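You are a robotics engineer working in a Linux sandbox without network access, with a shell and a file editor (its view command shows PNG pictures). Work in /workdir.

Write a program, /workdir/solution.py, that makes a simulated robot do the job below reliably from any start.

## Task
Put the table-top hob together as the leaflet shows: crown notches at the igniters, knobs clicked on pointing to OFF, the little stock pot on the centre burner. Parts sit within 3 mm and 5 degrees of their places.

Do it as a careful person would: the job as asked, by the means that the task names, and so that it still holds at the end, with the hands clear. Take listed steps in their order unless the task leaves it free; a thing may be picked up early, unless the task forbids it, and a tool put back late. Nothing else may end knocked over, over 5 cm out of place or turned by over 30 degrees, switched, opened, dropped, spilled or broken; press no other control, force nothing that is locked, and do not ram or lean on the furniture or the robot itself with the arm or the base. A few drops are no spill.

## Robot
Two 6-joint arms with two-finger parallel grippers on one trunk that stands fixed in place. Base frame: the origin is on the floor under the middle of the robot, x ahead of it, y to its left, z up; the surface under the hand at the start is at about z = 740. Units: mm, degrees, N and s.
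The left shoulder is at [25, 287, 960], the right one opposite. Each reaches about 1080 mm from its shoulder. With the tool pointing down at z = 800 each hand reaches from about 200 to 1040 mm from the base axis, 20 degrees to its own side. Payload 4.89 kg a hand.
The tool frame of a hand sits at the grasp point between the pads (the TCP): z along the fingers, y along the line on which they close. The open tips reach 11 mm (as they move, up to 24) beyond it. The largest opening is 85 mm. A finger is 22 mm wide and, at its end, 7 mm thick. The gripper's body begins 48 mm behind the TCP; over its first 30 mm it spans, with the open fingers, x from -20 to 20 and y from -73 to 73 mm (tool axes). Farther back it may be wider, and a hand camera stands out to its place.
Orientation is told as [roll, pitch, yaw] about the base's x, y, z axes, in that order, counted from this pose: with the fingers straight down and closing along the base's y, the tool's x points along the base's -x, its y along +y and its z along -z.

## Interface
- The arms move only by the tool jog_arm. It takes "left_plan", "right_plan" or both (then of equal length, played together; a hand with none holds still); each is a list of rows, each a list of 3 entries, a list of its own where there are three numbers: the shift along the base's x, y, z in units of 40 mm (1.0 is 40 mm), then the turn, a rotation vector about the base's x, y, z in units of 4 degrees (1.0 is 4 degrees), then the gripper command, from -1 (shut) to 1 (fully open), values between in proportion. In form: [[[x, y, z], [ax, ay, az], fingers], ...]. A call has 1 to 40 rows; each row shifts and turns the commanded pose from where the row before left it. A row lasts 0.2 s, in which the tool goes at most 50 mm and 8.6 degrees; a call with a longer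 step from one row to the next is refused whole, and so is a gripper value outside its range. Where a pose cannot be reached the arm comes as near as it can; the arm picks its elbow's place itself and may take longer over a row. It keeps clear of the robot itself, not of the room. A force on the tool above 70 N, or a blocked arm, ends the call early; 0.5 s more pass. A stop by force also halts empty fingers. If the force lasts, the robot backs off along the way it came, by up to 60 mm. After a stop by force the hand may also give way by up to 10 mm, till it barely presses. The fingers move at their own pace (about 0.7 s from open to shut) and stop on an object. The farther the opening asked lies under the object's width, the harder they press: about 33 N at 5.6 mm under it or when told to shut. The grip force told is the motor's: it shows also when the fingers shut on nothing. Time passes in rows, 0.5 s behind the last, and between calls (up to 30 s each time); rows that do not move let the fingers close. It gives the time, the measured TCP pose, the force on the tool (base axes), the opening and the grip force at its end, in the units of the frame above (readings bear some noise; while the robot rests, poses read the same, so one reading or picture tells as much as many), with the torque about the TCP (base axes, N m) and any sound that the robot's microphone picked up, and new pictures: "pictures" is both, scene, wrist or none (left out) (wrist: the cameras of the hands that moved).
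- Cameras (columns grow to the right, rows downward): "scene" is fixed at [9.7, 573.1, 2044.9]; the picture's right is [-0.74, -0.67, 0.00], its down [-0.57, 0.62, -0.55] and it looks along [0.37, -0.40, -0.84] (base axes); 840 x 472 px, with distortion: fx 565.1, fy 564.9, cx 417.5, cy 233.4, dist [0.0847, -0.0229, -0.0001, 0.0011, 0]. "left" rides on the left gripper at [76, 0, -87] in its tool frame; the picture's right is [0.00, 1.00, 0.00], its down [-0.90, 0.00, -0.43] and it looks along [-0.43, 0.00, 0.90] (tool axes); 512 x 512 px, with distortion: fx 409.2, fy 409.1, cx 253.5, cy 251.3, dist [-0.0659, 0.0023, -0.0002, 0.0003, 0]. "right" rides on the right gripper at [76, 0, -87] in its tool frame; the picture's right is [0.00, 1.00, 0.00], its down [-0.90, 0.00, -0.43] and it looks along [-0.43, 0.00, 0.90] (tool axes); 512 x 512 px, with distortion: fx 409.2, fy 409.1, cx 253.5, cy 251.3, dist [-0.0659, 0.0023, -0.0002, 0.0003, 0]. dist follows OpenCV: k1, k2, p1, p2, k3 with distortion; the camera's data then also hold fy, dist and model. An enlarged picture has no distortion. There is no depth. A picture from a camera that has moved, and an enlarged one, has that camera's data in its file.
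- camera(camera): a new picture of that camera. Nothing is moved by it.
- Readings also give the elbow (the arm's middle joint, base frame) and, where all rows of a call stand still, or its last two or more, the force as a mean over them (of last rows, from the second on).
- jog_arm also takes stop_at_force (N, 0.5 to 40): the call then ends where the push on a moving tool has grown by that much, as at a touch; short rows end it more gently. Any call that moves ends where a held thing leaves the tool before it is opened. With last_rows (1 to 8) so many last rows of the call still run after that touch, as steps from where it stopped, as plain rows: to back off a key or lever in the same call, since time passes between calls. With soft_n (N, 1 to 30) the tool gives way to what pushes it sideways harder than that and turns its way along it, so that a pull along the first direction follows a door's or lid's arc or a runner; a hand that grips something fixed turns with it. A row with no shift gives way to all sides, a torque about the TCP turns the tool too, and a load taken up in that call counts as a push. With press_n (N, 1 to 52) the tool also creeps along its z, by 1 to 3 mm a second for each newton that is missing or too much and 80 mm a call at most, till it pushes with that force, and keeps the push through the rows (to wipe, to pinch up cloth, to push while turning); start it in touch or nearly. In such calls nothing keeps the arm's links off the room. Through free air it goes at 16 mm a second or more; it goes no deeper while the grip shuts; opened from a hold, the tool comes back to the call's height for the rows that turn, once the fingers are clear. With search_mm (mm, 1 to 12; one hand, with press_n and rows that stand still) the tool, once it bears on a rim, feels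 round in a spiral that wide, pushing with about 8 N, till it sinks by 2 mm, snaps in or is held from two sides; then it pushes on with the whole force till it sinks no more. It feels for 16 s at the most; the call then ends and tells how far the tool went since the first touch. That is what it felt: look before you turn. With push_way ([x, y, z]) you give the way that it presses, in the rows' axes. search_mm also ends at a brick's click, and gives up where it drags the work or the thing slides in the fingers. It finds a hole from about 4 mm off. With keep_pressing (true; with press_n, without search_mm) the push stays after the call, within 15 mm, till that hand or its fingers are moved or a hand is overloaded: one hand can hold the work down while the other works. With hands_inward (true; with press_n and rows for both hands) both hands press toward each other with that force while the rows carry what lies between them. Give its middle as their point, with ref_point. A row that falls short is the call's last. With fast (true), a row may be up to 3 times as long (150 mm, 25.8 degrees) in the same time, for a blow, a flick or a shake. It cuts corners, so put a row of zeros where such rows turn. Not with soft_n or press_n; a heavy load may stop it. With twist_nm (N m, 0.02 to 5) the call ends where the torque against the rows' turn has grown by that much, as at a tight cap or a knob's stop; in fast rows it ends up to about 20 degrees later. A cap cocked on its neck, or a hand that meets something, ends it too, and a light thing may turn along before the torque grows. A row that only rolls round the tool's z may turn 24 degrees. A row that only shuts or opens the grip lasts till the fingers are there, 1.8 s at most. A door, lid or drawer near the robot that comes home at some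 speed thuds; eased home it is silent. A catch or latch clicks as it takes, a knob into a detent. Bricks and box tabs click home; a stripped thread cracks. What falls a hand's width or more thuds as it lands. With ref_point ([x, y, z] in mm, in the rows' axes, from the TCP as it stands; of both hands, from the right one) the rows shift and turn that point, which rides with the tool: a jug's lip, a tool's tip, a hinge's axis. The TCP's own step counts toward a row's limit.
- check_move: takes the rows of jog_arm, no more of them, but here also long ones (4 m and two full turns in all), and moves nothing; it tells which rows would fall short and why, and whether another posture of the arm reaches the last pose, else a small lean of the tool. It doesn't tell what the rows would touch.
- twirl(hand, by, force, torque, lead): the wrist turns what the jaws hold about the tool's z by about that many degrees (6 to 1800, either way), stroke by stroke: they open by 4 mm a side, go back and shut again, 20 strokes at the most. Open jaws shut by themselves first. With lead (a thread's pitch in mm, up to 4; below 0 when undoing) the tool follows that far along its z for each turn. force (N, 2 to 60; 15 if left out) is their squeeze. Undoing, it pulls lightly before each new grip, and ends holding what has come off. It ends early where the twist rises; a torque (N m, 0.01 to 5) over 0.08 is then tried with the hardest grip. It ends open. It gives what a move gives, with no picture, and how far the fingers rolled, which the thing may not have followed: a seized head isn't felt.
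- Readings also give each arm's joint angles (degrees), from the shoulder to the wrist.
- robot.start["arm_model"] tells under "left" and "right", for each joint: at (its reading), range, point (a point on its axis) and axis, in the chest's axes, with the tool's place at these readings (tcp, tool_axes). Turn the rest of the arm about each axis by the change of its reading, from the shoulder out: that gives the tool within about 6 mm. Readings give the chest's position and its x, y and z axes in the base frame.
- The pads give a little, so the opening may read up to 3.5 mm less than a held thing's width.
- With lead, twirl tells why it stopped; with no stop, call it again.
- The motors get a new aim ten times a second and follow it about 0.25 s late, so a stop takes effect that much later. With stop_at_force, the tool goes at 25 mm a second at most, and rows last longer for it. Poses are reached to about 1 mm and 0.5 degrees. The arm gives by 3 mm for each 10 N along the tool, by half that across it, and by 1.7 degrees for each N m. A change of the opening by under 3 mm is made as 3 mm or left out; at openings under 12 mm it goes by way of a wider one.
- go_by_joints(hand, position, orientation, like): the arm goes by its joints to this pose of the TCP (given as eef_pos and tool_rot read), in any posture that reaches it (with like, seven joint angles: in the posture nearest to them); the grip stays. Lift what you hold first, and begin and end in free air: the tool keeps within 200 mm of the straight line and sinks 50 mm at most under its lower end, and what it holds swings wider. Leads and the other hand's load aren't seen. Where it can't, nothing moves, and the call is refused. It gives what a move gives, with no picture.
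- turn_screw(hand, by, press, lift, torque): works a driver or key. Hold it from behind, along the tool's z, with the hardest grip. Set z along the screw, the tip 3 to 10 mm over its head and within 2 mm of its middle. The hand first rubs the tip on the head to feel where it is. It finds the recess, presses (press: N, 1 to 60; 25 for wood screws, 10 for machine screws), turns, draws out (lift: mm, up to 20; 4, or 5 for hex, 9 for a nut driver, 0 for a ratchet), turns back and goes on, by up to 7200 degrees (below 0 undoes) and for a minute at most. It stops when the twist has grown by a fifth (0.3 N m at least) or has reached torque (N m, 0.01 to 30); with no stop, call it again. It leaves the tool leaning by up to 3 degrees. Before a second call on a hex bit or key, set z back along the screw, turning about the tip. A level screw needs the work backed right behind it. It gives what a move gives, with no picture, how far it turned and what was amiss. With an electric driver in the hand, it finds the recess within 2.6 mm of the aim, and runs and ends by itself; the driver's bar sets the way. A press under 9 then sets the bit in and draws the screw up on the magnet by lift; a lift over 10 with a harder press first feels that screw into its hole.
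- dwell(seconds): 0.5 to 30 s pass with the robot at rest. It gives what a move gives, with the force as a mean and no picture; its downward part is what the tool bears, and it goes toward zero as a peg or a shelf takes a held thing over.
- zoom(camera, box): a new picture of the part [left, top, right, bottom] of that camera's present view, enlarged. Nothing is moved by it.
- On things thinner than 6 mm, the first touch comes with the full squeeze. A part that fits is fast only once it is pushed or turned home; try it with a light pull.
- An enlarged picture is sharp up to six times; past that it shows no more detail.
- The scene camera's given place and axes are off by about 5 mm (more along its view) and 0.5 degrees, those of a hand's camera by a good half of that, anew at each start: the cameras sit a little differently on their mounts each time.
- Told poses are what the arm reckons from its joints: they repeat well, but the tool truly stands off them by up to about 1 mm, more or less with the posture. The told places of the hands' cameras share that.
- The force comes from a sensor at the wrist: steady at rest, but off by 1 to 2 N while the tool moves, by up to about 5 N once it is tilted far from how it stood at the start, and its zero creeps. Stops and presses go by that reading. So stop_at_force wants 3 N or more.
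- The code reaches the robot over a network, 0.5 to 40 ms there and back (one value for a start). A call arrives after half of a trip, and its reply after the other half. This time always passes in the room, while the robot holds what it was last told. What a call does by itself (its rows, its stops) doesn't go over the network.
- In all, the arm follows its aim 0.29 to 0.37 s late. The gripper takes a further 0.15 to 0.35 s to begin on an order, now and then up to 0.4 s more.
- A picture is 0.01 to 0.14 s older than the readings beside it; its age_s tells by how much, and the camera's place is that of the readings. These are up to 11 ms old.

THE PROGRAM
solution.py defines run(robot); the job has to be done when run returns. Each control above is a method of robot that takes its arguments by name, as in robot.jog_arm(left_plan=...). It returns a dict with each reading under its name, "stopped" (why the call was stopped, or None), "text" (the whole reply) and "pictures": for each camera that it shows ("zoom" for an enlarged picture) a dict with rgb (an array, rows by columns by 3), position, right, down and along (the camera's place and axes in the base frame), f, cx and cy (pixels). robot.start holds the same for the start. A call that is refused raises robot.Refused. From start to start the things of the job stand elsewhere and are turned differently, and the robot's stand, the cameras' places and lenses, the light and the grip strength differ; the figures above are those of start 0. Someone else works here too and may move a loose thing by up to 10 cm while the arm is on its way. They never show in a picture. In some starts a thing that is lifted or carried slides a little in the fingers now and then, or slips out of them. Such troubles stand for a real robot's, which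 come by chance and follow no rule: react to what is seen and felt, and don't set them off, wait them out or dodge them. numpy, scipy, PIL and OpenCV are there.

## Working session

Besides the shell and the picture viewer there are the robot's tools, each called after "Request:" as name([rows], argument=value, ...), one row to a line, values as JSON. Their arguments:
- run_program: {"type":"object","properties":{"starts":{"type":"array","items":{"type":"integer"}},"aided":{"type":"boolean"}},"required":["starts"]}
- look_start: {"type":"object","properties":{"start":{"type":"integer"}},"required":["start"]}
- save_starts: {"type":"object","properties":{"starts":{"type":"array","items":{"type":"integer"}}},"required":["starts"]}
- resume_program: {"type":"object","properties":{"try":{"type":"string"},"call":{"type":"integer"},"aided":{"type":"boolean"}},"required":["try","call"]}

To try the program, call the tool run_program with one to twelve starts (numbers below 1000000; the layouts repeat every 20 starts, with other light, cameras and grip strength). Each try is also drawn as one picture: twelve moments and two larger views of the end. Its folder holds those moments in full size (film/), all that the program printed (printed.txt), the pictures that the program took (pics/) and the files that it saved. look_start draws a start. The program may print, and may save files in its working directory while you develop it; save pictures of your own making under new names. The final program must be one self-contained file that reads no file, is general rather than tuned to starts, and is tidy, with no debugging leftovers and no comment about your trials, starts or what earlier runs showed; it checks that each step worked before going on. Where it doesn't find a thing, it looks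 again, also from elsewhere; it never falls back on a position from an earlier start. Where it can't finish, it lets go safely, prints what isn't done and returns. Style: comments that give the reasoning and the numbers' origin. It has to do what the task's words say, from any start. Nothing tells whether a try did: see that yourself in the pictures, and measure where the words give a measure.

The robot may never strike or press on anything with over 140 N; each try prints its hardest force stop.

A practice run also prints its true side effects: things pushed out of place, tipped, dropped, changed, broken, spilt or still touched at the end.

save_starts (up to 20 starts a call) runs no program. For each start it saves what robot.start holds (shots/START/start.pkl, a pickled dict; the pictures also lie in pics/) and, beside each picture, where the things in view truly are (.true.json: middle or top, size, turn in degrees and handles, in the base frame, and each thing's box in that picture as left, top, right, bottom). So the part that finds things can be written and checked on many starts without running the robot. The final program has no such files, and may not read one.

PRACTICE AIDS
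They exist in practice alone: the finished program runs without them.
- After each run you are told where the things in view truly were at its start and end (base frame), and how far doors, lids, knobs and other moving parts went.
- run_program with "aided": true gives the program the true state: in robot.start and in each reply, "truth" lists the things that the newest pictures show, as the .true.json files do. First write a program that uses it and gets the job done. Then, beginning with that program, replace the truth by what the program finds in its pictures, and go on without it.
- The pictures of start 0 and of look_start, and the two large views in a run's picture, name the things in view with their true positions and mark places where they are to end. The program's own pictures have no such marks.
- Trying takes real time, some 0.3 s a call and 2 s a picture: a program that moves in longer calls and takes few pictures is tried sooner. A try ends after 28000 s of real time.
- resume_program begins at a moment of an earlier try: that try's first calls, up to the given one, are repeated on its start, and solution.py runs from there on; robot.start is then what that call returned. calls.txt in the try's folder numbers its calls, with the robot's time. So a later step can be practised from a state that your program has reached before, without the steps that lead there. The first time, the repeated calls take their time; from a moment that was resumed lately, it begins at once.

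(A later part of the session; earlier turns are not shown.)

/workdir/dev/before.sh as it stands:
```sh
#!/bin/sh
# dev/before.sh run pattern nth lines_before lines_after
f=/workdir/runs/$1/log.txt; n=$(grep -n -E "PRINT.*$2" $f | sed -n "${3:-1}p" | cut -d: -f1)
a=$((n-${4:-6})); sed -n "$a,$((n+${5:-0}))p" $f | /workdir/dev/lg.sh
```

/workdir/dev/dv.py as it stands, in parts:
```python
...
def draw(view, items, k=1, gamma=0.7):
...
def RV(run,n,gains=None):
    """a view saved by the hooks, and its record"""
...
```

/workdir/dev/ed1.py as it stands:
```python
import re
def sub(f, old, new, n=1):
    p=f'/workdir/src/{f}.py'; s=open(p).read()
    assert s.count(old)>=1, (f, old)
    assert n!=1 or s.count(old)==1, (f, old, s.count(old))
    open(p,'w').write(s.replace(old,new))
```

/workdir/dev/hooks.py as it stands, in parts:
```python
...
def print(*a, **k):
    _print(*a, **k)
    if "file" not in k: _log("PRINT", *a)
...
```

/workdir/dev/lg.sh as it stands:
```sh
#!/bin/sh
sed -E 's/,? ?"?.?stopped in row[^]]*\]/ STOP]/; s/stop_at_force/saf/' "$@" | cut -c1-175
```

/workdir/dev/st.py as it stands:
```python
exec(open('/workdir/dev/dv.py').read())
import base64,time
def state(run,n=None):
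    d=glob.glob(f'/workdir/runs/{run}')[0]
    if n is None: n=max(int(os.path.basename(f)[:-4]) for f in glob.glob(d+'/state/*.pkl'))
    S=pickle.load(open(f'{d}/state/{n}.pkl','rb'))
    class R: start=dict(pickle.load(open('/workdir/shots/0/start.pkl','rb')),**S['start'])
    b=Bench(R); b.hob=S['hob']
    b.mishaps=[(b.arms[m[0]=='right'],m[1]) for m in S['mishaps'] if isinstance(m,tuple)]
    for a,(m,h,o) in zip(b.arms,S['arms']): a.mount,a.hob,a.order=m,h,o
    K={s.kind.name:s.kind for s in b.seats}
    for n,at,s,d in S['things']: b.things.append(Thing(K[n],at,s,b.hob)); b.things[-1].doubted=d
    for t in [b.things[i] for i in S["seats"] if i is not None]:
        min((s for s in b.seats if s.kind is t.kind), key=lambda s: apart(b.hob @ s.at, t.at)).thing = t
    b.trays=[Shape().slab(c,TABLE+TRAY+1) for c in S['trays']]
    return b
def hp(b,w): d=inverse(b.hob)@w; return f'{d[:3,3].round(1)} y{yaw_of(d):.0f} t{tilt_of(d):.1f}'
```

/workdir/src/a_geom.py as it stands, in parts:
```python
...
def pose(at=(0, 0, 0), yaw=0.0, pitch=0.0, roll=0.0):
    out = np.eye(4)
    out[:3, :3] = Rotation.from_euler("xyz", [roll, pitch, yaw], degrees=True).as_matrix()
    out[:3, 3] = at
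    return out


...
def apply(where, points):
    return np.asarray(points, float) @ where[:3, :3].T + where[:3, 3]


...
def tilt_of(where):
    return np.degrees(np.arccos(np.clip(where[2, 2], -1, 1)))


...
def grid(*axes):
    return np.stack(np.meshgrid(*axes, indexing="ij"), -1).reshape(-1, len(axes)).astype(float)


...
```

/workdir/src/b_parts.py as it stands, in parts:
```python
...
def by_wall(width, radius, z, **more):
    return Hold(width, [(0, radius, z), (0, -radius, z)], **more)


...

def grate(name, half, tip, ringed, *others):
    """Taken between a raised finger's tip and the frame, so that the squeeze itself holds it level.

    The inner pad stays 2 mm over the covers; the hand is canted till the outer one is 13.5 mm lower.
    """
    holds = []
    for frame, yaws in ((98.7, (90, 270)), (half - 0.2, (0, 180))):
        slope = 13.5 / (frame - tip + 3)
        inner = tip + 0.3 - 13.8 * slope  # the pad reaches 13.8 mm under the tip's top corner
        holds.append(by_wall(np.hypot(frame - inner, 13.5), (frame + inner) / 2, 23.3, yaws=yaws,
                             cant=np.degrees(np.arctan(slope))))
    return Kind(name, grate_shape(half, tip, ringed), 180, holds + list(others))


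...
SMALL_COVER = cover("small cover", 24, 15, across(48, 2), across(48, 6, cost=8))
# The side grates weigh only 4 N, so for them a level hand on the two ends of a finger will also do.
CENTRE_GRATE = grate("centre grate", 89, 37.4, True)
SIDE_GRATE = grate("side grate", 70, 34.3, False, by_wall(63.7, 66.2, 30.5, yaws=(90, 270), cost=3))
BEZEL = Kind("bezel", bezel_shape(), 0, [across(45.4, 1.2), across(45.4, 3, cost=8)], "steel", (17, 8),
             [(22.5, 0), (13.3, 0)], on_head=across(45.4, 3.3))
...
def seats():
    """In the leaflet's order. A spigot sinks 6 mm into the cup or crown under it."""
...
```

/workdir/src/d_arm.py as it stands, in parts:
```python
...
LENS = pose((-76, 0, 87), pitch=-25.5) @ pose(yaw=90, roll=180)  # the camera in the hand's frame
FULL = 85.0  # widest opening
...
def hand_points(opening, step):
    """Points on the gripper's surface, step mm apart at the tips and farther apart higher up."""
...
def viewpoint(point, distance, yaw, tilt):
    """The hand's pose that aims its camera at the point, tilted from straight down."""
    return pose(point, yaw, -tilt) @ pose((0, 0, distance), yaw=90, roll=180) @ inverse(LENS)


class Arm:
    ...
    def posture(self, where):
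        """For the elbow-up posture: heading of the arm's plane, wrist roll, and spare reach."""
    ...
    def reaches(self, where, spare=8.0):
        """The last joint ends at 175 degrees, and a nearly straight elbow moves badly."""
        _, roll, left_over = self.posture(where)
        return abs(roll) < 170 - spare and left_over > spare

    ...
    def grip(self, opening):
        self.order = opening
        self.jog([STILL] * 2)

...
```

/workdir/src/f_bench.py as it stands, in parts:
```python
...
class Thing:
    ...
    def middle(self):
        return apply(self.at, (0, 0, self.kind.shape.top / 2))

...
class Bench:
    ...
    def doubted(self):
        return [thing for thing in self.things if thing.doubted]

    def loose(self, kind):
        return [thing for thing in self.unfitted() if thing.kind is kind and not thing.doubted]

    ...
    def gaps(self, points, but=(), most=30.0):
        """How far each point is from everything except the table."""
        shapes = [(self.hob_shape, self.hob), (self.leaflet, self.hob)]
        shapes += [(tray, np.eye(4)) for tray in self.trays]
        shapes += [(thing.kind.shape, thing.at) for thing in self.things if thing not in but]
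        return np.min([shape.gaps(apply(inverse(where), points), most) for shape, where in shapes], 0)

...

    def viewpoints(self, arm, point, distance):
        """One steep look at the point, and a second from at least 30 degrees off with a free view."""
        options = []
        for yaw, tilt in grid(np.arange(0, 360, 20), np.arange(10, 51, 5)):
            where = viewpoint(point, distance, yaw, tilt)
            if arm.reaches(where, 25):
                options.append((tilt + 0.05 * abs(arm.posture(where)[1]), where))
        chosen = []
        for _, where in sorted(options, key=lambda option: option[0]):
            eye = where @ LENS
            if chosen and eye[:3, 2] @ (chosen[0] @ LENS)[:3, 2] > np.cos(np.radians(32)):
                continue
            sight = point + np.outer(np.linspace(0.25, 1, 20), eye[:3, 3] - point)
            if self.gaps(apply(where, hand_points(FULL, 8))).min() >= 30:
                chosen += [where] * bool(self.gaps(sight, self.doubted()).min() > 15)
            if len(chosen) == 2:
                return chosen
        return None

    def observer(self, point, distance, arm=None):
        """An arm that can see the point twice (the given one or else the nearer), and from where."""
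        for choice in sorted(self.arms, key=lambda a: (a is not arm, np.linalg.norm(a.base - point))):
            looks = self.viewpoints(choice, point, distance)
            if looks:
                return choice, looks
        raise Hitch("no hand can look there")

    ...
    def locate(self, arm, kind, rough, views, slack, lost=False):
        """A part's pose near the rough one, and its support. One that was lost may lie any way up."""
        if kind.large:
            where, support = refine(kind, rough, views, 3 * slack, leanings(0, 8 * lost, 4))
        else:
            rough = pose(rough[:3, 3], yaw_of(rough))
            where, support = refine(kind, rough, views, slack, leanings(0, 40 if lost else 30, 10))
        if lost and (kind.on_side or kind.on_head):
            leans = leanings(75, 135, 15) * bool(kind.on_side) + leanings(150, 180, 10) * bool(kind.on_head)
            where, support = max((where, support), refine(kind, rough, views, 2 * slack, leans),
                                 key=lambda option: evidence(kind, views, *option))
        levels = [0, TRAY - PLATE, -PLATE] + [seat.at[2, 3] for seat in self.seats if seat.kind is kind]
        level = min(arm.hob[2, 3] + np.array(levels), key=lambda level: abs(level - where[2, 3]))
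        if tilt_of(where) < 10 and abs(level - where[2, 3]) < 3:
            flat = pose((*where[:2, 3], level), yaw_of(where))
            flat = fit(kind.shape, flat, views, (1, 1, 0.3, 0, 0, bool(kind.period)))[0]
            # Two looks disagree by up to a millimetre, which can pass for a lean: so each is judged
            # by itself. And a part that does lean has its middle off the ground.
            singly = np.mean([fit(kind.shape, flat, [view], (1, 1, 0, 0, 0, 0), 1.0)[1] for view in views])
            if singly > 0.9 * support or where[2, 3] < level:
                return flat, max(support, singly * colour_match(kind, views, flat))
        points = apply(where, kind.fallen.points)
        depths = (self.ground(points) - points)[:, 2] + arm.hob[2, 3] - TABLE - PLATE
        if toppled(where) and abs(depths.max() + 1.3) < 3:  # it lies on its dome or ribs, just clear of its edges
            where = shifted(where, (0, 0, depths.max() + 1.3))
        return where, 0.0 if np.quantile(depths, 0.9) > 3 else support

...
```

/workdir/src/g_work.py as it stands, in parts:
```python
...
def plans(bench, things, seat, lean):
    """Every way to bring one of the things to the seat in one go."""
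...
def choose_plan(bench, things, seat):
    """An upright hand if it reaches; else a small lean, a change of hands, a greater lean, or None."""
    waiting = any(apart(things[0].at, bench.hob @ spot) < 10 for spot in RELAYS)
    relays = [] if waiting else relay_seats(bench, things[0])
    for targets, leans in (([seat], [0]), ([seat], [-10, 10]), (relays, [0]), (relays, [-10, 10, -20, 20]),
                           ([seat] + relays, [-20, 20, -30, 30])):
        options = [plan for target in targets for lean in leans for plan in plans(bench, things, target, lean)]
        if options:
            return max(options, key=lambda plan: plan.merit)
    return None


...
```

```bash
cd /workdir && grep -vE "cand|refine|SURVEY|survey" runs/028_start66/log.txt | sh dev/lg.sh | cut -c1-170 | head -90
```

```text
[0 0s] PLAN middle grate -> middle grate left [ 237.57 -174.3   -53.74] y0.0 t0.1 grip [-6.55 66.29 44.02] y-2.5 t24.2 turn 0 merit 13.2 cpu 1.2
[2 757s]   fit take [2] [ 237.27 -173.62  -54.13] y0.3 t0.2 d [-0.31  0.69 -0.39] [-0.1 -0.2  0.3] s0.76
[3 760s]   jog left 13 {'saf': 6} [ 225.31 -104.15    2.6 ] y-2.4 t24.4 F [0.3, 2.7, 0.0] w 67.1 g 0.1 []
[4 762s]   jog left 7 {'saf': 6} [ 230.42 -106.83  -10.3 ] y-1.9 t24.5 F [0.5, 2.7, -0.2] w 67.1 g 0.0 []
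[5 764s]   jog left 2 {} [ 230.42 -107.23   -9.41] y-2.0 t24.3 F [1.2, 2.0, 2.5] w 55.9 g 29.6 []
[7 766s]   fit <genexpr> [7] [ 237.06 -173.18  -40.64] y-0.0 t0.8 d [0.06 0.5  0.38] [-0.4 -0.2 -0.3] s0.81
[7 766s]   fit <genexpr> [7] [ 237.03 -173.19  -40.62] y-0.0 t0.8 d [ 1.3   0.26 -0.16] [-0.4 -0.2 -0.3] s0.81
[7 766s]   held [ -9.39 -53.84 -58.04] y2.1 t23.6 moved [0.19 0.4  0.44] [-0.5 -0.2 -0.2]
[8 768s]   jog left 2 {} [ 230.31 -106.94    3.2 ] y-2.0 t24.5 F [0.5, 2.4, -7.4] w 55.6 g 28.8 []
[8 768s] UNDER 99 55.6 28.8
[12 774s]   fit <genexpr> [12] [ 236.95 -173.18  -40.82] y-0.2 t1.1 d [-0.11  0.02 -0.11] [-0.2  0.4 -0.1] s0.81
[12 774s]   fit <genexpr> [12] [ 237.04 -173.18  -40.89] y-0.2 t1.1 d [-1.62  0.47  1.32] [-0.2  0.4 -0.1] s0.81
[12 774s]   held [ -9.53 -53.8  -58.09] y2.0 t23.9 moved [-0.14  0.04 -0.05] [-0.2  0.4  0. ]
[13 776s]   jog left 2 {} [ 230.32 -107.44    3.89] y-1.9 t24.5 F [0.0, 2.3, 0.8] w 53.3 g 0.0 [ STOP]
[13 776s] UNDER 4 53.3 0.0
[17 781s]   fit <genexpr> [17] [ 239.33 -173.87  -39.97] y0.8 t1.2 d [ 1.97  0.12 -0.74] [0.2 0.6 0.9] s0.37
[17 781s]   fit <genexpr> [17] [ 233.74 -173.04  -49.61] y0.8 t4.6 d [ 1.09 -0.14  0.39] [-0.2 -0.3  0.3] s0.41
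[17 781s]   held [ -7.94 -53.39 -59.41] y3.0 t24.6 moved [ 1.59  0.41 -1.32] [0.5 0.5 0.9]
[18 783s]   jog left 2 {} [ 230.72 -107.74    4.69] y-1.9 t24.5 F [0.5, 1.8, 0.0] w 53.3 g 0.1 []
[18 783s] UNDER 2.5 53.3 0.1
[22 788s]   fit <genexpr> [22] [ 239.56 -173.8   -40.27] y0.8 t1.1 d [-0.18 -0.23  0.09] [0.2 0.1 0. ] s0.35
[22 788s]   fit <genexpr> [22] [ 232.03 -173.46  -49.03] y0.8 t3.2 d [-0.7  -0.    0.02] [ 0.6  0.  -0.3] s0.50
[22 788s]   held [-18.16 -51.88 -64.67] y2.7 t27.7 moved [-10.22   1.51  -5.26] [ 2.5  2.2 -0.5]
[23 791s]   jog left 2 {} [ 231.02 -107.44    4.29] y-1.9 t24.5 F [0.2, 2.3, 0.2] w 55.9 g 0.1 []
[23 791s] UNDER 1.2 55.9 0.1
[27 796s]   fit <genexpr> [27] [ 231.95 -173.39  -49.1 ] y0.8 t3.2 d [0.83 0.17 0.07] [ 0.  -0.1 -0. ] s0.51
[27 796s]   fit <genexpr> [27] [ 239.33 -174.39  -54.16] y1.1 t0.1 d [ 9.21 -0.97 -3.9 ] [-1.6 -0.9 -0.2] s0.76
[27 796s]   held [-12.21 -50.93 -72.22] y2.9 t24.3 moved [ 5.95  0.95 -7.55] [-1.6 -3.   0.1]
[28 798s]   jog left 8 {'saf': 4} [ 229.72 -109.65    8.09] y-2.1 t24.8 F [-0.3, 3.3, 3.5] w 25.5 g 10.2 [ STOP]
[29 800s]   jog left 2 {} [ 229.82 -108.85    7.79] y-2.2 t24.9 F [0.5, 2.4, 0.3] w 32.0 g 0.0 []
[30 803s] PLAN middle grate -> middle grate left [ 239.04 -176.7   -50.  ] y0.9 t0.5 grip [-6.55 66.29 44.02] y-2.5 t24.2 turn 0 merit 13.2 cpu 1.2
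[32 806s]   jog left 2 {'saf': 10} [210.27 -96.03  48.2 ] y-1.4 t24.5 F [0.2, 2.4, 0.4] w 67.1 g 0.0 []
[33 806s]   fit take [33] [ 238.21 -176.72  -49.31] y1.1 t0.7 d [-0.83 -0.01  0.7 ] [0.5 1.  0.2] s0.28
[34 809s] PRINT it isn't where it was
[91 1007s]   FOUND centre grate [ 245.64 -191.26  -54.3 ] y0.3 t0.1 s0.87
[91 1007s] NOPLAN middle grate ['[ 245.64 -191.26  -54.3 ] y0.3 t0.1'] cpu 1.4
[91 1007s] PRINT there is no way to grip it
[149 1220s]   FOUND centre grate [ 245.77 -191.26  -54.26] y0.3 t0.1 s0.87
[149 1220s] NOPLAN middle grate ['[ 245.77 -191.26  -54.26] y0.3 t0.1'] cpu 1.6
[149 1220s] PRINT there is no way to grip it
[149 1220s] PLAN left grate -> left grate left [236.64  23.06 -54.42] y0.2 t0.1 grip [-66.2    0.    48.46] y-90.0 t0.0 turn 0 merit 15.1 cpu 0.4
[152 1244s]   fit take [152] [237.07  23.55 -54.14] y0.2 t0.2 d [0.44 0.49 0.28] [ 0.1 -0.1  0. ] s0.73
[153 1247s]   jog left 13 {'saf': 6} [170.17  23.4    7.58] y-90.1 t0.2 F [-0.6, 0.3, 0.7] w 75.1 g 0.1 []
[154 1249s]   jog left 7 {'saf': 6} [170.68  22.61  -5.52] y-89.6 t0.2 F [-1.0, 0.7, 0.7] w 75.1 g 0.1 []
[155 1252s]   jog left 2 {} [170.18  22.51  -5.32] y-89.5 t0.4 F [-1.8, 0.4, 4.7] w 63.7 g 29.5 []
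[157 1254s]   fit <genexpr> [157] [236.45  23.48 -24.68] y-0.1 t0.1 d [-1.15 -0.54 -0.2 ] [-0.   0.5 -0.3] s0.75
[157 1254s]   fit <genexpr> [157] [236.31  23.22 -25.04] y-0.3 t0.3 d [-0.07  0.19  1.76] [-0.  -1.2 -0.5] s0.75
[157 1254s]   held [  0.32  65.9  -48.82] y89.4 t0.3 moved [ 0.54 -1.15 -0.2 ] [-0.5 -0.  -0.3]
[159 1262s]   jog left 6 {'saf': 10} [-66.23 167.23  76.73] y-89.6 t0.3 F [-1.0, 0.4, -4.7] w 63.7 g 29.7 []
[160 1262s]   fit <genexpr> [160] [ -0.46 168.31  28.16] y0.1 t0.2 d [0.02 0.67 0.46] [ 0.1 -0.2  0.2] s0.78
[160 1262s]   fit <genexpr> [160] [ -0.46 168.31  28.16] y0.1 t0.2 d [0.02 0.67 0.46] [ 0.1 -0.2  0.2] s0.78
[160 1262s]   held [ -0.35  65.93 -48.36] y89.7 t0.1 moved [-0.67  0.03  0.45] [0.2 0.1 0.2]
[161 1262s]   fit sight_seat [161] [ -1.74 167.12  -0.87] y0.2 t0.1 d [-0.83 -0.74 -0.91] [-0. -0. -0.] s0.60
[163 1267s]   jog left 7 {'saf': 10} [-68.02 165.82  75.73] y-89.5 t0.4 F [-0.6, 0.4, -4.5] w 63.7 g 29.1 []
[164 1268s]   jog left 5 {'saf': 6} [-66.82 165.33  66.53] y-89.5 t0.2 F [-1.1, 0.5, -4.6] w 63.7 g 29.6 []
[165 1270s]   jog left 5 {'saf': 6} [-68.22 166.43  59.33] y-89.5 t0.2 F [-0.7, 0.6, -4.3] w 63.7 g 29.3 []
[165 1270s]   goal [-67.62 166.08  47.54] y-89.5 t0.1 now off [-0.59  0.36 11.79] [-0.1  0.1  0.1]
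[166 1273s]   jog left 11 {'saf': 4} [-67.71 166.24  49.03] y-89.5 t0.3 F [-1.2, 0.3, -4.1] w 63.7 g 29.3 [ STOP]
[167 1274s]   jog left 7 {'saf': 10, 'soft_n': 2} [-67.71 166.34  48.73] y-89.5 t0.2 F [-2.0, 0.4, 2.8] w 63.7 g 29.3 [ STOP]
[167 1274s]   SUNK left grate off [-0.09  0.26  1.19] [ 0.1 -0.1  0.1]
[168 1276s]   jog left 2 {} [-67.91 166.34  48.73] y-89.6 t0.1 F [-0.9, 0.3, 0.6] w 70.5 g 0.0 []
[173 1288s] RESULT left grate [-0.88  0.12 -0.23] y0.1 t0.1 s0.85 None
[173 1288s] PLAN right grate -> right grate left [236.13 198.38 -53.72] y0.2 t0.1 grip [-66.2    0.    48.46] y-90.0 t0.0 turn 0 merit 10.9 cpu 0.4
[175 1298s]   jog left 8 {'saf': 10} [170.3  198.06  55.53] y-89.6 t0.1 F [-0.6, 0.3, 0.4] w 75.1 g 0.2 []
[176 1298s]   fit take [176] [236.05 198.23 -53.99] y0.1 t0.2 d [-0.08 -0.15 -0.27] [ 0.1  0.1 -0.2] s0.74
[177 1302s]   jog left 13 {'saf': 6} [169.92 198.     8.53] y-90.1 t0.1 F [-0.9, 0.3, 0.4] w 75.1 g 0.0 []
[178 1304s]   jog left 7 {'saf': 6} [169.92 197.91  -5.67] y-90.0 t0.5 F [-0.7, 0.5, 0.8] w 75.1 g 0.1 []
[179 1306s]   jog left 2 {} [169.72 197.91  -5.77] y-90.0 t0.6 F [-2.2, 0.7, 3.1] w 63.7 g 29.9 []
[181 1308s]   fit <genexpr> [181] [234.79 197.76 -24.37] y-0.1 t0.3 d [-0.74 -0.43  0.31] [-0.   0.2 -0.2] s0.79
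[181 1308s]   fit <genexpr> [181] [234.78 197.75 -24.45] y-0.1 t0.3 d [ 0.46 -0.45  1.54] [-0.  -1.8 -0.2] s0.78
[181 1308s]   held [  0.43  65.91 -47.47] y89.9 t0.3 moved [ 0.43 -0.74  0.31] [-0.2 -0.  -0.2]
[183 1319s]   jog left 7 {'saf': 10} [ -65.36 -166.08   87.75] y-90.0 t0.4 F [-0.6, 0.4, -4.3] w 63.7 g 29.2 []
[184 1319s]   fit <genexpr> [184] [   0.79 -165.71   39.81] y0.0 t0.3 d [ 0.39  0.56 -0.26] [ 0.2 -0.   0.1] s0.71
[184 1319s]   fit <genexpr> [184] [   0.79 -165.71   39.81] y0.0 t0.3 d [ 0.39  0.56 -0.26] [ 0.2 -0.   0.1] s0.71
[184 1319s]   held [ -0.14  66.3  -47.73] y90.1 t0.2 moved [-0.56  0.39 -0.26] [0.  0.2 0.1]
[185 1319s]   fit sight_seat [185] [  -0.38 -166.2    -0.41] y0.2 t0.1 d [-0.36 -0.07 -0.25] [-0. -0. -0.] s0.79
[187 1324s]   jog left 7 {'saf': 10} [ -66.95 -167.08   75.65] y-89.6 t0.3 F [-0.8, 0.5, -4.6] w 63.7 g 29.8 []
[188 1325s]   jog left 5 {'saf': 6} [ -66.45 -166.27   67.15] y-90.1 t0.1 F [-0.4, 0.3, -4.9] w 63.7 g 29.3 []
[189 1327s]   jog left 5 {'saf': 6} [ -66.65 -165.96   59.35] y-90.1 t0.3 F [-0.6, 0.4, -4.4] w 63.7 g 30.2 []
[189 1327s]   goal [ -66.5  -166.53   47.57] y-89.9 t0.2 now off [-0.15  0.58 11.78] [ 0.1 -0.  -0.1]
[190 1330s]   jog left 11 {'saf': 4} [ -66.14 -167.15   47.85] y-90.0 t0.4 F [-0.6, 0.7, -3.6] w 63.7 g 29.6 [ STOP]
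[190 1330s]   SUNK right grate off [ 0.35 -0.62  0.28] [ 0.1  0.1 -0.1]
[191 1331s]   jog left 2 {} [ -66.14 -167.25   47.95] y-90.1 t0.3 F [-0.5, 0.5, 0.6] w 70.5 g 0.1 []
[196 1345s] RESULT right grate [-0.64 -0.26  0.17] y0.0 t0.1 s0.77 None
```

```bash
cd /workdir && cat > /tmp/e.py <<'E'
exec(open('/workdir/dev/ed1.py').read())
s=open('/workdir/src/f_bench.py').read()
a=s.index('    def viewpoints(self'); b=s.index('    def observer(self')
s=s[:a]+'''    def viewpoints(self, arm, point, distance):
        """One steep look at the point and a second from over 30 degrees off, both with a free view."""
        options = []
        for yaw, tilt in grid(np.arange(0, 360, 20), np.arange(10, 56, 5)):
            where = viewpoint(point, distance, yaw, tilt)
            if arm.reaches(where, 25):
                options.append((tilt + 0.05 * abs(arm.posture(where)[1]), where))
        hands = [where for _, where in sorted(options, key=lambda option: option[0])]
        eyes = [where @ LENS for where in hands]

        @functools.cache
        def free(index):
            sight = point + np.outer(np.linspace(0.25, 1, 20), eyes[index][:3, 3] - point)
            return (self.gaps(apply(hands[index], hand_points(FULL, 8))).min() >= 30
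                    and self.gaps(sight, self.doubted()).min() > 15)

        for one, other in itertools.combinations(range(len(hands)), 2):
            if eyes[one][:3, 2] @ eyes[other][:3, 2] < np.cos(np.radians(32)) and free(one) and free(other):
                return hands[one], hands[other]
        return None

'''+s[b:]
open('/workdir/src/f_bench.py','w').write(s)
E
python3 /tmp/e.py
grep -h " PLAN " runs/021*/log.txt runs/027*/log.txt | sed -E 's/.* PLAN ([a-z ]+) ->.*merit (\S+).*/\1 \2/' | awk '{k=$(NF-1); v[k]=v[k]" "$NF} END{for(k in v) print k, v[k]}' | python3 -c "
import sys,numpy as np
for l in sys.stdin:
    p=l.split(); x=np.array(p[1:],float); print(p[0],len(x),np.quantile(x,[0,.02,.1,.5,1]).round(1))"
cat > /tmp/a.py <<'E'
exec(open('/workdir/dev/st.py').read())
b=state('028_start66',91); seat=b.seats[8]; t=b.loose(seat.kind)
for d in (420,340,380):
    try: a,l=b.observer(t[0].middle(),d); print(d,a.side,[hp(b,w@LENS@pose(roll=180)) for w in l])
    except Hitch as h: print(d,h)
for lean in (-40,-30,-20,0,20,30,40):
    P=list(plans(b,t,seat,lean)); print(lean,[(p.arm.side,p.grip[:2,3].round(),p.turn,round(p.merit)) for p in P])
E
python3 /tmp/a.py
```

```text
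crown 120 [12.8 14.3 16.2 18.5 19.3]
bezel 86 [-8.8  5.  11.6 17.2 19.9]
pot 31 [ 0.1  3.3  8.  19.1 19.4]
knob 77 [ 8.  10.2 14.3 17.9 18.9]
grate 85 [-7.9 -2.9 11.1 18.4 18.9]
cover 117 [ 7.9  9.  11.6 15.7 19.7]Traceback (most recent call last):
  File "/tmp/a.py", line 4, in <module>
    try: a,l=b.observer(t[0].middle(),d); print(d,a.side,[hp(b,w@LENS@pose(roll=180)) for w in l])
                        ~^^^
IndexError: list index out of range
```

```bash
cd /workdir && ls runs/028_start66/state; cat > /tmp/a.py <<'E'
exec(open('/workdir/dev/st.py').read())
b=state('028_start66',91); seat=b.seats[8]; t=[x for x in b.things if x.kind is CENTRE_GRATE]; print(len(t), hp(b,t[0].at), t[0].doubted)
t[0].at=b.hob@pose((245.6,-191.3,-54)); t[0].doubted=False; b.mishaps=[]
for d in (420,340,380):
    try: a,l=b.observer(t[0].middle(),d); print(d,a.side,[hp(b,w@LENS@pose(roll=180)) for w in l])
    except Hitch as h: print(d,h)
CENTRE_GRATE.holds.append(by_wall(60.8, 67.8, 30.5, yaws=(90, 270), cost=25))
for lean in (-40,-30,-20,0,20,30,40):
    P=list(plans(b,t,seat,lean)); print(lean,[(p.arm.side,p.grip[:2,3].round(),p.turn,round(p.merit)) for p in P])
E
python3 /tmp/a.py
```

```text
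149.pkl
173.pkl
30.pkl
34.pkl
91.pkl
1 [ 245.6 -191.3  -54.3] y0 t0.1 True
420 right ['[  19.3 -274.6  312.2] y110 t35.0', '[-78.1 -74.7 209.1] y70 t55.0']
340 right ['[  62.4 -258.7  246.6] y110 t35.0', '[-16.4 -96.9 163.3] y70 t55.0']
380 right ['[  40.9 -266.6  279.4] y110 t35.0', '[-47.3 -85.8 186.2] y70 t55.0']
-40 []
-30 [('left', array([-10.,  66.]), 0, -4), ('right', array([-68.,  -9.]), 0, -14)]
-20 [('right', array([-68.,  -6.]), 0, -12)]
0 []
20 [('right', array([-68.,  -6.]), 0, -12)]
30 [('right', array([-68.,  -9.]), 0, -15)]
40 []
```

```bash
cd /workdir && cat > /tmp/e.py <<'E'
exec(open('/workdir/dev/ed1.py').read())
sub('b_parts','''# The side grates weigh only 4 N, so for them a level hand on the two ends of a finger will also do.
CENTRE_GRATE = grate("centre grate", 89, 37.4, True)
SIDE_GRATE = grate("side grate", 70, 34.3, False, by_wall(63.7, 66.2, 30.5, yaws=(90, 270), cost=3))
''','''CENTRE_GRATE = grate("centre grate", 89, 37.4, True, 25)  # 7 N
SIDE_GRATE = grate("side grate", 70, 34.3, False, 3)  # 4 N
''')
sub('b_parts','''def grate(name, half, tip, ringed, *others):
    """Taken between a raised finger's tip and the frame, so that the squeeze itself holds it level.

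    The inner pad stays 2 mm over the covers; the hand is canted till the outer one is 13.5 mm lower.
    """
    holds = []
''','''def grate(name, half, tip, ringed, cost):
    """Taken between a raised finger's tip and the frame, so that the squeeze itself holds it level.

    The inner pad stays 2 mm over the covers; the hand is canted till the outer one is 13.5 mm lower.
    A level hand on the finger's two ends needs less room but relies on friction: that has a cost.
    """
    holds = [by_wall(98.1 - tip, (98.1 + tip) / 2, 30.5, yaws=(90, 270), cost=cost)]
''')
sub('b_parts','180, holds + list(others))','180, holds)')
sub('g_work','''    """An upright hand if it reaches; else a small lean, a change of hands, a greater lean, or None."""
''','''    """An upright hand if that does well; else a small lean, a change of hands or a greater lean."""
''')
sub('g_work','''    for targets, leans in (([seat], [0]), ([seat], [-10, 10]), (relays, [0]), (relays, [-10, 10, -20, 20]),
                           ([seat] + relays, [-20, 20, -30, 30])):
        options = [plan for target in targets for lean in leans for plan in plans(bench, things, target, lean)]
        if options:
            return max(options, key=lambda plan: plan.merit)
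    return None
''','''    options = []
    for targets, leans in (([seat], [0]), ([seat], [-10, 10]), (relays, [0]), (relays, [-10, 10, -20, 20]),
                           ([seat], [-20, 20, -30, 30]), (relays, [-30, 30])):
        options += [plan for target in targets for lean in leans for plan in plans(bench, things, target, lean)]
        if any(plan.merit > 0 for plan in options):
            break
    return max(options, key=lambda plan: plan.merit, default=None)
''')
E
python3 /tmp/e.py; sh dev/before.sh 027_start72 "pot: injected" 1 8 62 | grep -v "cand" | cut -c1-160
```

```text
[633 1250s]   jog right 7 {'saf': 6} [ 213.23 -393.57   53.36] y63.6 t7.7 F [-0.3, 0.4, -0.1] w 18.0 []
[634 1251s]   jog right 2 {} [ 213.13 -393.57   53.56] y63.7 t7.1 F [0.7, 0.6, 0.8] w 7.7 []
[636 1253s]   fit <genexpr> [636] [ 279.15 -427.83  -32.75] y173.5 t0.7 d [0.26 0.79 0.37] [ 0.1  0.3 -0. ] s0.74
[636 1253s]   fit <genexpr> [636] [ 279.14 -427.83  -32.73] y173.5 t0.7 d [-0.07 -0.15  0.39] [ 0.1  0.3 -0. ] s0.73
[636 1253s]   held [  -0.7   -59.8  -124.22] y109.2 t6.5 moved [-0.84 -0.07  0.36] [-0.3  0.1 -0.6]
[637 1253s] INJECTED pot [ 193.92 -297.36   55.36] y174.8 t0.9
[638 1260s]   jog right 2 {} [ 126.04 -265.28  169.9 ] y66.1 t7.4 F [-0.5, 0.4, 0.1] w 0.0 []
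[639 1261s]   jog right 2 {} [ 126.04 -265.28  169.9 ] y66.1 t7.4 F [-0.4, 0.8, 0.5] w 6.0 []
[640 1264s] PRINT pot: injected: the held thing left the tool
[640 1264s] SURVEY [ 193. -296.  117.] (150.0, 420, 0) ['pot']
[647 1276s]   refine pot [643, 647] [ 158.71 -336.45  -47.68] y170.3 t10.0 -> [ 168.13 -346.75  -55.07] y166.5 t6.2 s0.75 e471
[647 1276s]   refine pot [643, 647] [ 164.79 -340.16  -53.3 ] y170.3 t10.0 -> [ 168.13 -346.75  -55.08] y-13.5 t6.2 s0.75 e471
[648 1276s]   refine pot [644, 648] [ 223.77 -366.32  -47.62] y165.3 t30.1 -> [ 237.25 -355.12  -44.94] y-12.4 t34.4 s0.27 e17
[648 1276s]   refine pot [644, 648] [ 229.64 -368.1   -56.84] y165.3 t30.1 -> [ 238.88 -369.93  -66.74] y165.8 t30.0 s0.25 e-4
[649 1276s]   refine pot [645, 649] [ 163.86 -406.44  -62.7 ] y155.3 t30.0 -> [ 175.56 -398.74  -74.66] y161.8 t23.6 s0.23 e-18
[649 1276s]   refine pot [645, 649] [ 168.7  -406.75  -75.83] y155.3 t30.0 -> [ 172.1  -396.91  -78.4 ] y-88.9 t21.4 s0.21 e-34
[649 1276s]   FOUND pot [ 168.41 -346.77  -55.13] y166.9 t0.1 s0.75
[649 1276s] PLAN pot -> pot right [ 168.41 -346.77  -55.13] y166.9 t0.1 grip [ 74.46  -0.   117.07] y-90.0 t7.0 turn -180 merit 18.5 cpu 0.5
[651 1337s]   fit take [651] [ 166.79 -346.32  -55.36] y165.4 t0.8 d [ 1.68 -0.07 -0.23] [ 0.3 -0.8 -1.6] s0.33
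[652 1340s] PRINT pot: it isn't where it was
[652 1340s] SURVEY [ 168. -347.    8.] (150.0, 420, 0) ['pot']
[659 1358s]   refine pot [655, 659] [ 178.42 -346.74  -62.67] y168.1 t0.1 -> [ 168.2  -346.67  -56.06] y166.4 t6.3 s0.73 e486
[659 1358s]   refine pot [655, 659] [ 180.68 -348.16  -58.72] y168.1 t0.1 -> [ 168.19 -346.67  -56.05] y166.4 t6.3 s0.74 e489
[660 1358s]   refine pot [656, 660] [ 248.42 -346.6   -62.59] y171.9 t30.1 -> [ 232.19 -345.76  -60.4 ] y-11.3 t29.5 s0.25 e-3
[660 1358s]   refine pot [656, 660] [ 246.67 -350.03  -72.49] y171.9 t30.1 -> [ 235.33 -349.52  -55.65] y168.6 t32.7 s0.26 e6
[661 1358s]   refine pot [657, 661] [ 173.28 -276.75  -62.65] y161.9 t30.0 -> [ 180.28 -299.57  -67.39] y165.2 t22.0 s0.23 e-23
[661 1358s]   refine pot [657, 661] [ 174.84 -278.47  -94.51] y161.9 t30.0 -> [ 174.07 -277.38  -92.19] y165.6 t30.8 s0.23 e-17
[661 1358s]   FOUND pot [ 167.85 -346.64  -53.63] y166.2 t0.1 s0.74
[661 1358s] PLAN pot -> pot right [ 167.85 -346.64  -53.63] y166.2 t0.1 grip [ 57.04  47.86 117.07] y130.0 t7.0 turn 180 merit 16.1 cpu 0.7
[663 1418s]   fit take [663] [ 166.68 -345.94  -54.18] y166.1 t0.8 d [ 1.3  -0.41 -0.55] [-0.3 -0.8 -0.1] s0.24
[664 1420s] PRINT pot: it isn't where it was
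[664 1420s] SURVEY [ 168. -347.    9.] (150.0, 420, 0) ['pot']
[671 1436s]   refine pot [667, 671] [ 177.86 -346.62  -62.67] y168.1 t0.1 -> [ 168.37 -346.39  -56.47] y-13.6 t6.3 s0.74 e495
[671 1436s]   refine pot [667, 671] [ 179.99 -346.32  -60.69] y168.1 t0.1 -> [ 168.37 -346.39  -56.47] y-13.6 t6.3 s0.74 e494
[672 1436s]   refine pot [668, 672] [ 182.72 -276.61  -62.64] y171.3 t30.0 -> [ 198.5  -296.05  -77.13] y-10.3 t24.6 s0.24 e-8
[672 1436s]   refine pot [668, 672] [ 185.58 -279.8   -84.58] y171.3 t30.0 -> [ 197.96 -293.25  -77.79] y-10.6 t25.5 s0.23 e-16
[673 1436s]   refine pot [669, 673] [ 247.86 -346.48  -62.59] y161.2 t30.1 -> [ 230.22 -341.61  -63.86] y-10.9 t27.9 s0.27 e16
[673 1436s]   refine pot [669, 673] [ 243.91 -346.77  -64.57] y161.2 t30.1 -> [ 232.91 -347.46  -53.57] y-10.1 t29.4 s0.26 e12
[673 1436s]   FOUND pot [ 168.1  -346.27  -53.54] y-13.9 t0.1 s0.74
[673 1436s] PLAN pot -> pot right [ 168.1  -346.27  -53.54] y-13.9 t0.1 grip [-69.97  25.47 117.07] y-110.0 t7.0 turn 0 merit 13.7 cpu 0.7
[675 1496s]   fit take [675] [ 166.32 -346.14  -53.74] y-14.5 t0.4 d [-1.76 -0.3  -0.2 ] [-0.3  0.4 -0.6] s0.37
[676 1498s]   jog right 13 {'saf': 6} [ 102.29 -301.9    99.76] y-124.2 t7.0 F [-0.7, 0.5, 1.2] w 17.3 [ STOP]
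[677 1500s] PRINT pot: stopped in row 9 (right hand): the force on the tool changed by as much as was asked; the commanded pose now lies on the row's line, as f
[677 1500s] SURVEY [ 167. -346.    9.] (150.0, 420, 0) ['pot']
[684 1515s]   refine pot [680, 684] [ 181.83 -350.87  -62.66] y168.1 t0.1 -> [ 168.48 -346.66  -56.26] y-13.8 t6.3 s0.75 e498
[684 1515s]   refine pot [680, 684] [ 179.93 -346.56  -60.69] y168.1 t0.1 -> [ 168.48 -346.67  -56.26] y-13.8 t6.3 s0.74 e494
[685 1515s]   refine pot [681, 685] [ 121.76 -320.99  -53.72] y-14.5 t29.9 -> [ 144.55 -338.35  -42.81] y166.2 t21.3 s0.27 e14
[685 1515s]   refine pot [681, 685] [ 124.01 -322.76  -51.75] y-14.5 t29.9 -> [ 146.22 -336.8   -44.87] y-13.4 t21.8 s0.28 e32
[686 1515s]   refine pot [682, 686] [ 176.69 -280.88  -62.65] y-14.5 t30.0 -> [ 179.65 -301.69  -69.67] y-10.9 t22.0 s0.23 e-16
[686 1515s]   refine pot [682, 686] [ 176.74 -279.03  -94.51] y-14.5 t30.0 -> [ 166.58 -275.76  -93.99] y166.8 t32.5 s0.24 e-7
[686 1515s]   FOUND pot [ 167.89 -346.46  -53.21] y-14.1 t0.1 s0.75
[686 1515s] PLAN pot -> pot right [ 167.89 -346.46  -53.21] y-14.1 t0.1 grip [-57.04 -47.86 117.07] y130.0 t7.0 turn 0 merit 13.5 cpu 0.6
[688 1573s]   fit take [688] [ 166.4  -347.68  -53.44] y-14.5 t0.8 d [-1.14 -1.55 -0.23] [-0.7  0.6 -0.3] s0.35
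[689 1576s]   jog right 12 {'saf': 6} [  97.05 -380.82   99.63] y115.8 t6.8 F [-1.9, -0.5, 2.4] w 16.8 [ STOP]
[690 1578s] PRINT pot: stopped in row 8 (right hand): the force on the tool changed by as much as was asked; the commanded pose now lies on the row's line, as f
[690 1578s] SURVEY [ 167. -347.   10.] (150.0, 420, 0) ['pot']
```

```bash
cd /workdir && ls runs/027_start72/film | tail -4; cat > /tmp/a.py <<'E'
exec(open('/workdir/dev/st.py').read())
ims=[]
for n in (643,644,648,650):
    if os.path.exists(f'/workdir/runs/027_start72/v/{n}.png'): ims.append(draw(RV('027_start72',n),[],1,.7))
print(sorted(int(os.path.basename(f)[:-4]) for f in glob.glob('/workdir/runs/027_start72/v/*.png'))[-45:])
E
python3 /tmp/a.py
```

```text
08_1112s.png
09_1396s.png
10_1655s.png
11_1976s.png
[682, 684, 685, 686, 688, 692, 693, 694, 695, 697, 698, 699, 701, 704, 705, 706, 707, 709, 710, 711, 713, 716, 717, 718, 719, 721, 722, 723, 725, 729, 730, 731, 732, 734, 735, 736, 738, 742, 743, 744, 745, 747, 748, 749, 751]
```

```bash
cd /workdir && cat > /tmp/e.py <<'E'
exec(open('/workdir/dev/ed1.py').read())
sub('f_bench','''        if tilt_of(where) < 10 and abs(level - where[2, 3]) < 3:''','''        if tilt_of(where) < min(10, 260 / kind.shape.radius) and abs(level - where[2, 3]) < 3:  # 4.5 mm at the rim''')
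E
python3 /tmp/e.py; awk -F'[][ ]' '$2>=606 && $2<=830' runs/027_start73/log.txt | grep -vE "cand|refine|SURVEY|survey|route|genexpr" | sh dev/lg.sh | cut -c1-160 | head -75
```

```text
[606 1205s]   fit take [606] [-166.08 -394.97  -53.6 ] y171.1 t0.1 d [-0.61 -0.04  0.33] [ 0.1 -0.1  0.3] s0.72
[607 1208s]   jog right 13 {'saf': 6} [-166.12 -394.9     3.71] y-9.0 t0.0 F [0.0, 0.2, 0.4] w 21.3 []
[608 1210s]   jog right 7 {'saf': 6} [-166.3  -394.91   -9.39] y-8.5 t0.0 F [0.1, 0.5, 0.3] w 21.3 []
[609 1212s]   jog right 2 {} [-166.3  -394.91   -9.39] y-8.5 t0.1 F [-0.1, 0.2, 0.3] w 10.1 []
[611 1214s]   held [ -0.06  -0.01 -44.23] y179.9 t0.2 moved [-0.28  0.07 -0.02] [-0.   0.   0.2]
[612 1214s] INJECTED knob [-137.34 -288.58  -11.75] y-139.7 t0.5
[613 1219s]   jog right 2 {} [-137.41 -288.24   32.48] y40.4 t0.4 F [0.2, -0.3, -0.2] w 0.0 []
[614 1220s]   jog right 2 {} [-137.41 -288.24   32.48] y40.4 t0.4 F [0.2, -0.1, -0.1] w 6.1 []
[615 1223s] PRINT middle knob: injected: the held thing left the tool
[624 1231s]   FOUND knob [-138.94 -296.48  -55.09] y-143.8 t0.1 s0.79
[624 1231s] PLAN middle knob -> middle knob right [ -71.38 -454.18  -54.61] y107.7 t0.1 grip [ 0.   0.  43.8] y180.0 t0.0 turn 0 merit 16.1 cpu 0.3
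[626 1269s]   fit take [626] [ -71.02 -454.59  -53.79] y108.0 t0.2 d [-0.51 -0.22  0.81] [0.2 0.1 0.4] s0.75
[627 1273s]   jog right 13 {'saf': 6} [ -71.55 -454.48    4.53] y-71.9 t0.3 F [0.4, 0.1, -0.1] w 20.7 []
[628 1275s]   jog right 7 {'saf': 6} [ -70.93 -454.89   -9.87] y-71.9 t0.5 F [-0.1, 0.8, 0.0] w 20.7 []
[629 1276s]   jog right 2 {} [ -70.93 -454.99   -9.77] y-71.9 t0.5 F [0.0, 0.6, 0.1] w 10.1 []
[631 1278s]   held [ -0.69   0.87 -43.66] y-179.8 t0.4 moved [-0.15  0.44  0.36] [ 0.  -0.   0.2]
[632 1278s] INJECTED knob [-137.4  -242.02   36.19] y-133.9 t0.7
[633 1286s]   jog right 2 {} [-136.15 -242.3    79.84] y46.0 t0.3 F [0.5, -0.4, -0.1] w 0.0 []
[634 1288s]   jog right 2 {} [-136.15 -242.3    79.84] y46.0 t0.3 F [0.4, -0.3, 0.3] w 6.1 []
[635 1290s] PRINT middle knob: injected: the held thing left the tool
[682 1480s]   FOUND knob [ 65.33 -80.32  19.3 ] y96.4 t120.0 s0.50
[682 1480s] NOTIP knob [ 65.33 -80.32  19.3 ] y96.4 t120.0 cpu 1.5
[682 1480s] PLAN middle knob -> middle knob left [-138.94 -296.48  -55.09] y-143.8 t0.1 grip [ 0.   0.  43.8] y180.0 t0.0 turn 0 merit 16.0 cpu 0.3
[685 1523s]   fit take [685] [-138.32 -298.3   -54.29] y-144.3 t0.2 d [0.58 1.83 0.8 ] [-0.2  0.1 -0.5] s0.69
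[686 1526s]   jog left 13 {'saf': 6} [-137.84 -298.46    4.08] y35.9 t0.2 F [-0.6, 0.3, 0.1] w 21.3 []
[687 1528s]   jog left 7 {'saf': 6} [-137.52 -299.07   -5.42] y35.4 t0.2 F [-0.3, 0.4, 0.7] w 21.3 [ STOP]
[688 1530s] PRINT middle knob: the fingers met something
[698 1546s]   FOUND knob [-138.73 -298.5   -54.58] y-144.4 t0.1 s0.77
[698 1546s] NOTIP knob [ 65.33 -80.32  19.3 ] y96.4 t120.0 cpu 1.3
[698 1546s] PLAN middle knob -> middle knob left [-138.73 -298.5   -54.58] y-144.4 t0.1 grip [ 0.   0.  43.8] y0.0 t0.0 turn 0 merit 12.0 cpu 0.3
[701 1587s]   fit take [701] [-138.13 -298.84  -54.07] y-144.4 t0.4 d [-0.29  0.63  0.52] [-0.1 -0.5  0. ] s0.74
[702 1591s]   jog left 13 {'saf': 6} [-136.84 -298.96    3.49] y-144.4 t0.3 F [-1.0, 0.4, 1.0] w 21.3 []
[703 1592s]   jog left 7 {'saf': 6} [-137.32 -299.27   -6.02] y-144.4 t0.3 F [-0.8, 0.7, 0.1] w 21.3 [ STOP]
[704 1595s] PRINT middle knob: the fingers met something
[714 1610s]   FOUND knob [-138.57 -298.39  -54.7 ] y-144.6 t0.1 s0.76
[714 1610s] NOTIP knob [ 65.33 -80.32  19.3 ] y96.4 t120.0 cpu 1.4
[714 1610s] PLAN middle knob -> middle knob right [-138.57 -298.39  -54.7 ] y-144.6 t0.1 grip [ 0.   0.  43.8] y0.0 t0.0 turn 0 merit 11.5 cpu 0.3
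[716 1647s]   fit take [716] [-138.8  -299.01  -54.17] y-144.5 t0.3 d [0.55 0.38 0.53] [-0.1 -0.4  0.1] s0.73
[717 1650s]   jog right 13 {'saf': 6} [-138.34 -298.16    4.18] y-144.5 t0.5 F [0.5, 0.5, 0.0] w 20.7 []
[718 1652s]   jog right 7 {'saf': 6} [-138.13 -298.57   -5.12] y-144.5 t0.5 F [-0.5, 0.1, 0.0] w 20.7 [ STOP]
[719 1654s] PRINT middle knob: the fingers met something
[728 1665s]   FOUND knob [-138.63 -298.49  -54.62] y-144.5 t0.1 s0.78
[728 1665s] NOTIP knob [ 65.33 -80.32  19.3 ] y96.4 t120.0 cpu 1.4
[728 1665s] PLAN middle knob -> middle knob right [-138.63 -298.49  -54.62] y-144.5 t0.1 grip [ 0.   0.  43.8] y180.0 t0.0 turn 0 merit 9.3 cpu 0.3
[730 1703s]   fit take [730] [-138.7  -297.93  -53.96] y-144.5 t0.3 d [-0.28 -0.5   0.66] [-0.1  0.3 -0.1] s0.69
[731 1707s]   jog right 13 {'saf': 6} [-138.94 -297.76    4.68] y35.4 t0.1 F [0.1, 0.1, 0.7] w 21.3 []
[732 1708s]   jog right 7 {'saf': 6} [-138.23 -298.37   -5.12] y35.3 t0.7 F [0.5, -0.4, 0.8] w 21.3 [ STOP]
[733 1711s] PRINT middle knob: the fingers met something
[742 1719s]   FOUND knob [-138.51 -299.11  -54.48] y-144.9 t0.1 s0.78
[742 1719s] NOTIP knob [ 65.33 -80.32  19.3 ] y96.4 t120.0 cpu 1.5
[742 1719s] PLAN middle knob -> middle knob left [-138.51 -299.11  -54.48] y-144.9 t0.1 grip [ 0.   0.  43.8] y180.0 t0.0 turn 0 merit 8.0 cpu 0.3
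[745 1765s]   fit take [745] [-138.41 -299.16  -53.78] y-144.9 t0.3 d [-0.05  0.09  0.7 ] [-0.2  0.2  0. ] s0.69
[746 1768s]   jog left 12 {'saf': 6} [-137.54 -298.96    4.18] y35.0 t0.3 F [-0.9, 0.6, 0.6] w 21.3 []
[747 1770s]   jog left 7 {'saf': 6} [-138.52 -299.77  -10.02] y35.0 t0.2 F [-0.9, 0.2, 0.7] w 21.3 []
[748 1771s]   jog left 2 {} [-138.52 -299.77   -9.92] y35.0 t0.6 F [-0.8, 0.5, 0.8] w 10.1 []
[750 1773s]   held [ -0.13   0.   -43.65] y179.9 t0.4 moved [-0.14 -0.21  0.22] [-0.  -0.  -0.2]
[752 1783s]   held [ -0.89   0.25 -43.82] y179.9 t0.4 moved [-0.76  0.25 -0.17] [0. 0. 0.]
[753 1783s]   fit sight_seat [753] [-144.83   -0.41    9.3 ] y0.1 t0.1 d [-0.1  -0.26  0.18] [-0. -0.  0.] s0.63
[755 1786s]   jog left 5 {'saf': 6} [-145.23    0.08   71.83] y-179.9 t0.3 F [-0.6, 1.0, -0.1] w 10.1 []
[756 1787s]   jog left 5 {'saf': 6} [-145.11    0.08   64.93] y-179.9 t0.3 F [-0.8, 0.4, -0.3] w 10.1 []
[756 1787s]   goal [-145.54   -0.02   53.12] y-179.8 t0.3 now off [ 0.44  0.09 11.81] [-0.1 -0.1 -0.2]
[757 1790s]   jog left 11 {'saf': 4} [-145.6     0.17   54.23] y-179.9 t0.4 F [-0.2, 0.3, 0.7] w 10.1 [ STOP]
[758 1793s]   jog left 15 {'saf': 30} [-145.19   -0.33   52.33] y-179.3 t0.3 F [0.0, 0.3, -1.6] w 10.1 ['heard: snap' STOP]
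[759 1794s]   jog left 27 {'saf': 4} [-145.29   -0.33   52.33] y-179.3 t0.3 F [1.7, -1.2, -0.3] w 10.1 [ STOP]
[759 1794s]   SUNK middle knob off [ 0.24 -0.31 -0.79] [0.  0.  0.4]
[760 1795s]   jog left 2 {} [-145.89    0.57   52.53] y-179.3 t0.3 F [-0.9, 1.1, -0.1] w 16.0 []
[765 1808s] RESULT middle knob [-0.04 -0.04  0.1 ] y0.6 t0.1 s0.73 None
[765 1808s] NOTIP knob [ 65.33 -80.32  19.3 ] y96.4 t120.0 cpu 1.5
[765 1808s] PRINT right knob: there is no way to grip it
[813 2003s]   FOUND knob [ 86.39 -91.87  39.04] y54.4 t119.8 s0.50
[813 2003s] TIP knob left [ 86.39 -91.87  39.04] y54.4 t119.8 hand [ 87.73 -88.16  56.17] y-86.6 t5.2 -> [202.38 -84.45 -24.98] y104.9 t119.7 hand [199.79 -81.8
[816 2058s]   jog left 13 {'saf': 6} [ 89.68 -87.93  70.73] y-86.3 t4.8 F [-0.5, 0.7, 0.1] w 48.5 []
[817 2060s]   jog left 7 {'saf': 6} [ 87.51 -87.95  56.02] y-86.8 t5.2 F [-0.2, 0.7, 0.3] w 48.5 []
[818 2061s]   jog left 2 {} [ 87.41 -87.95  56.22] y-86.8 t5.3 F [-0.8, 0.8, 0.6] w 0.0 []
[819 2063s]   jog left 2 {} [ 87.41 -88.05  56.22] y-86.8 t5.3 F [-0.9, 0.8, 0.4] w 6.1 []
```

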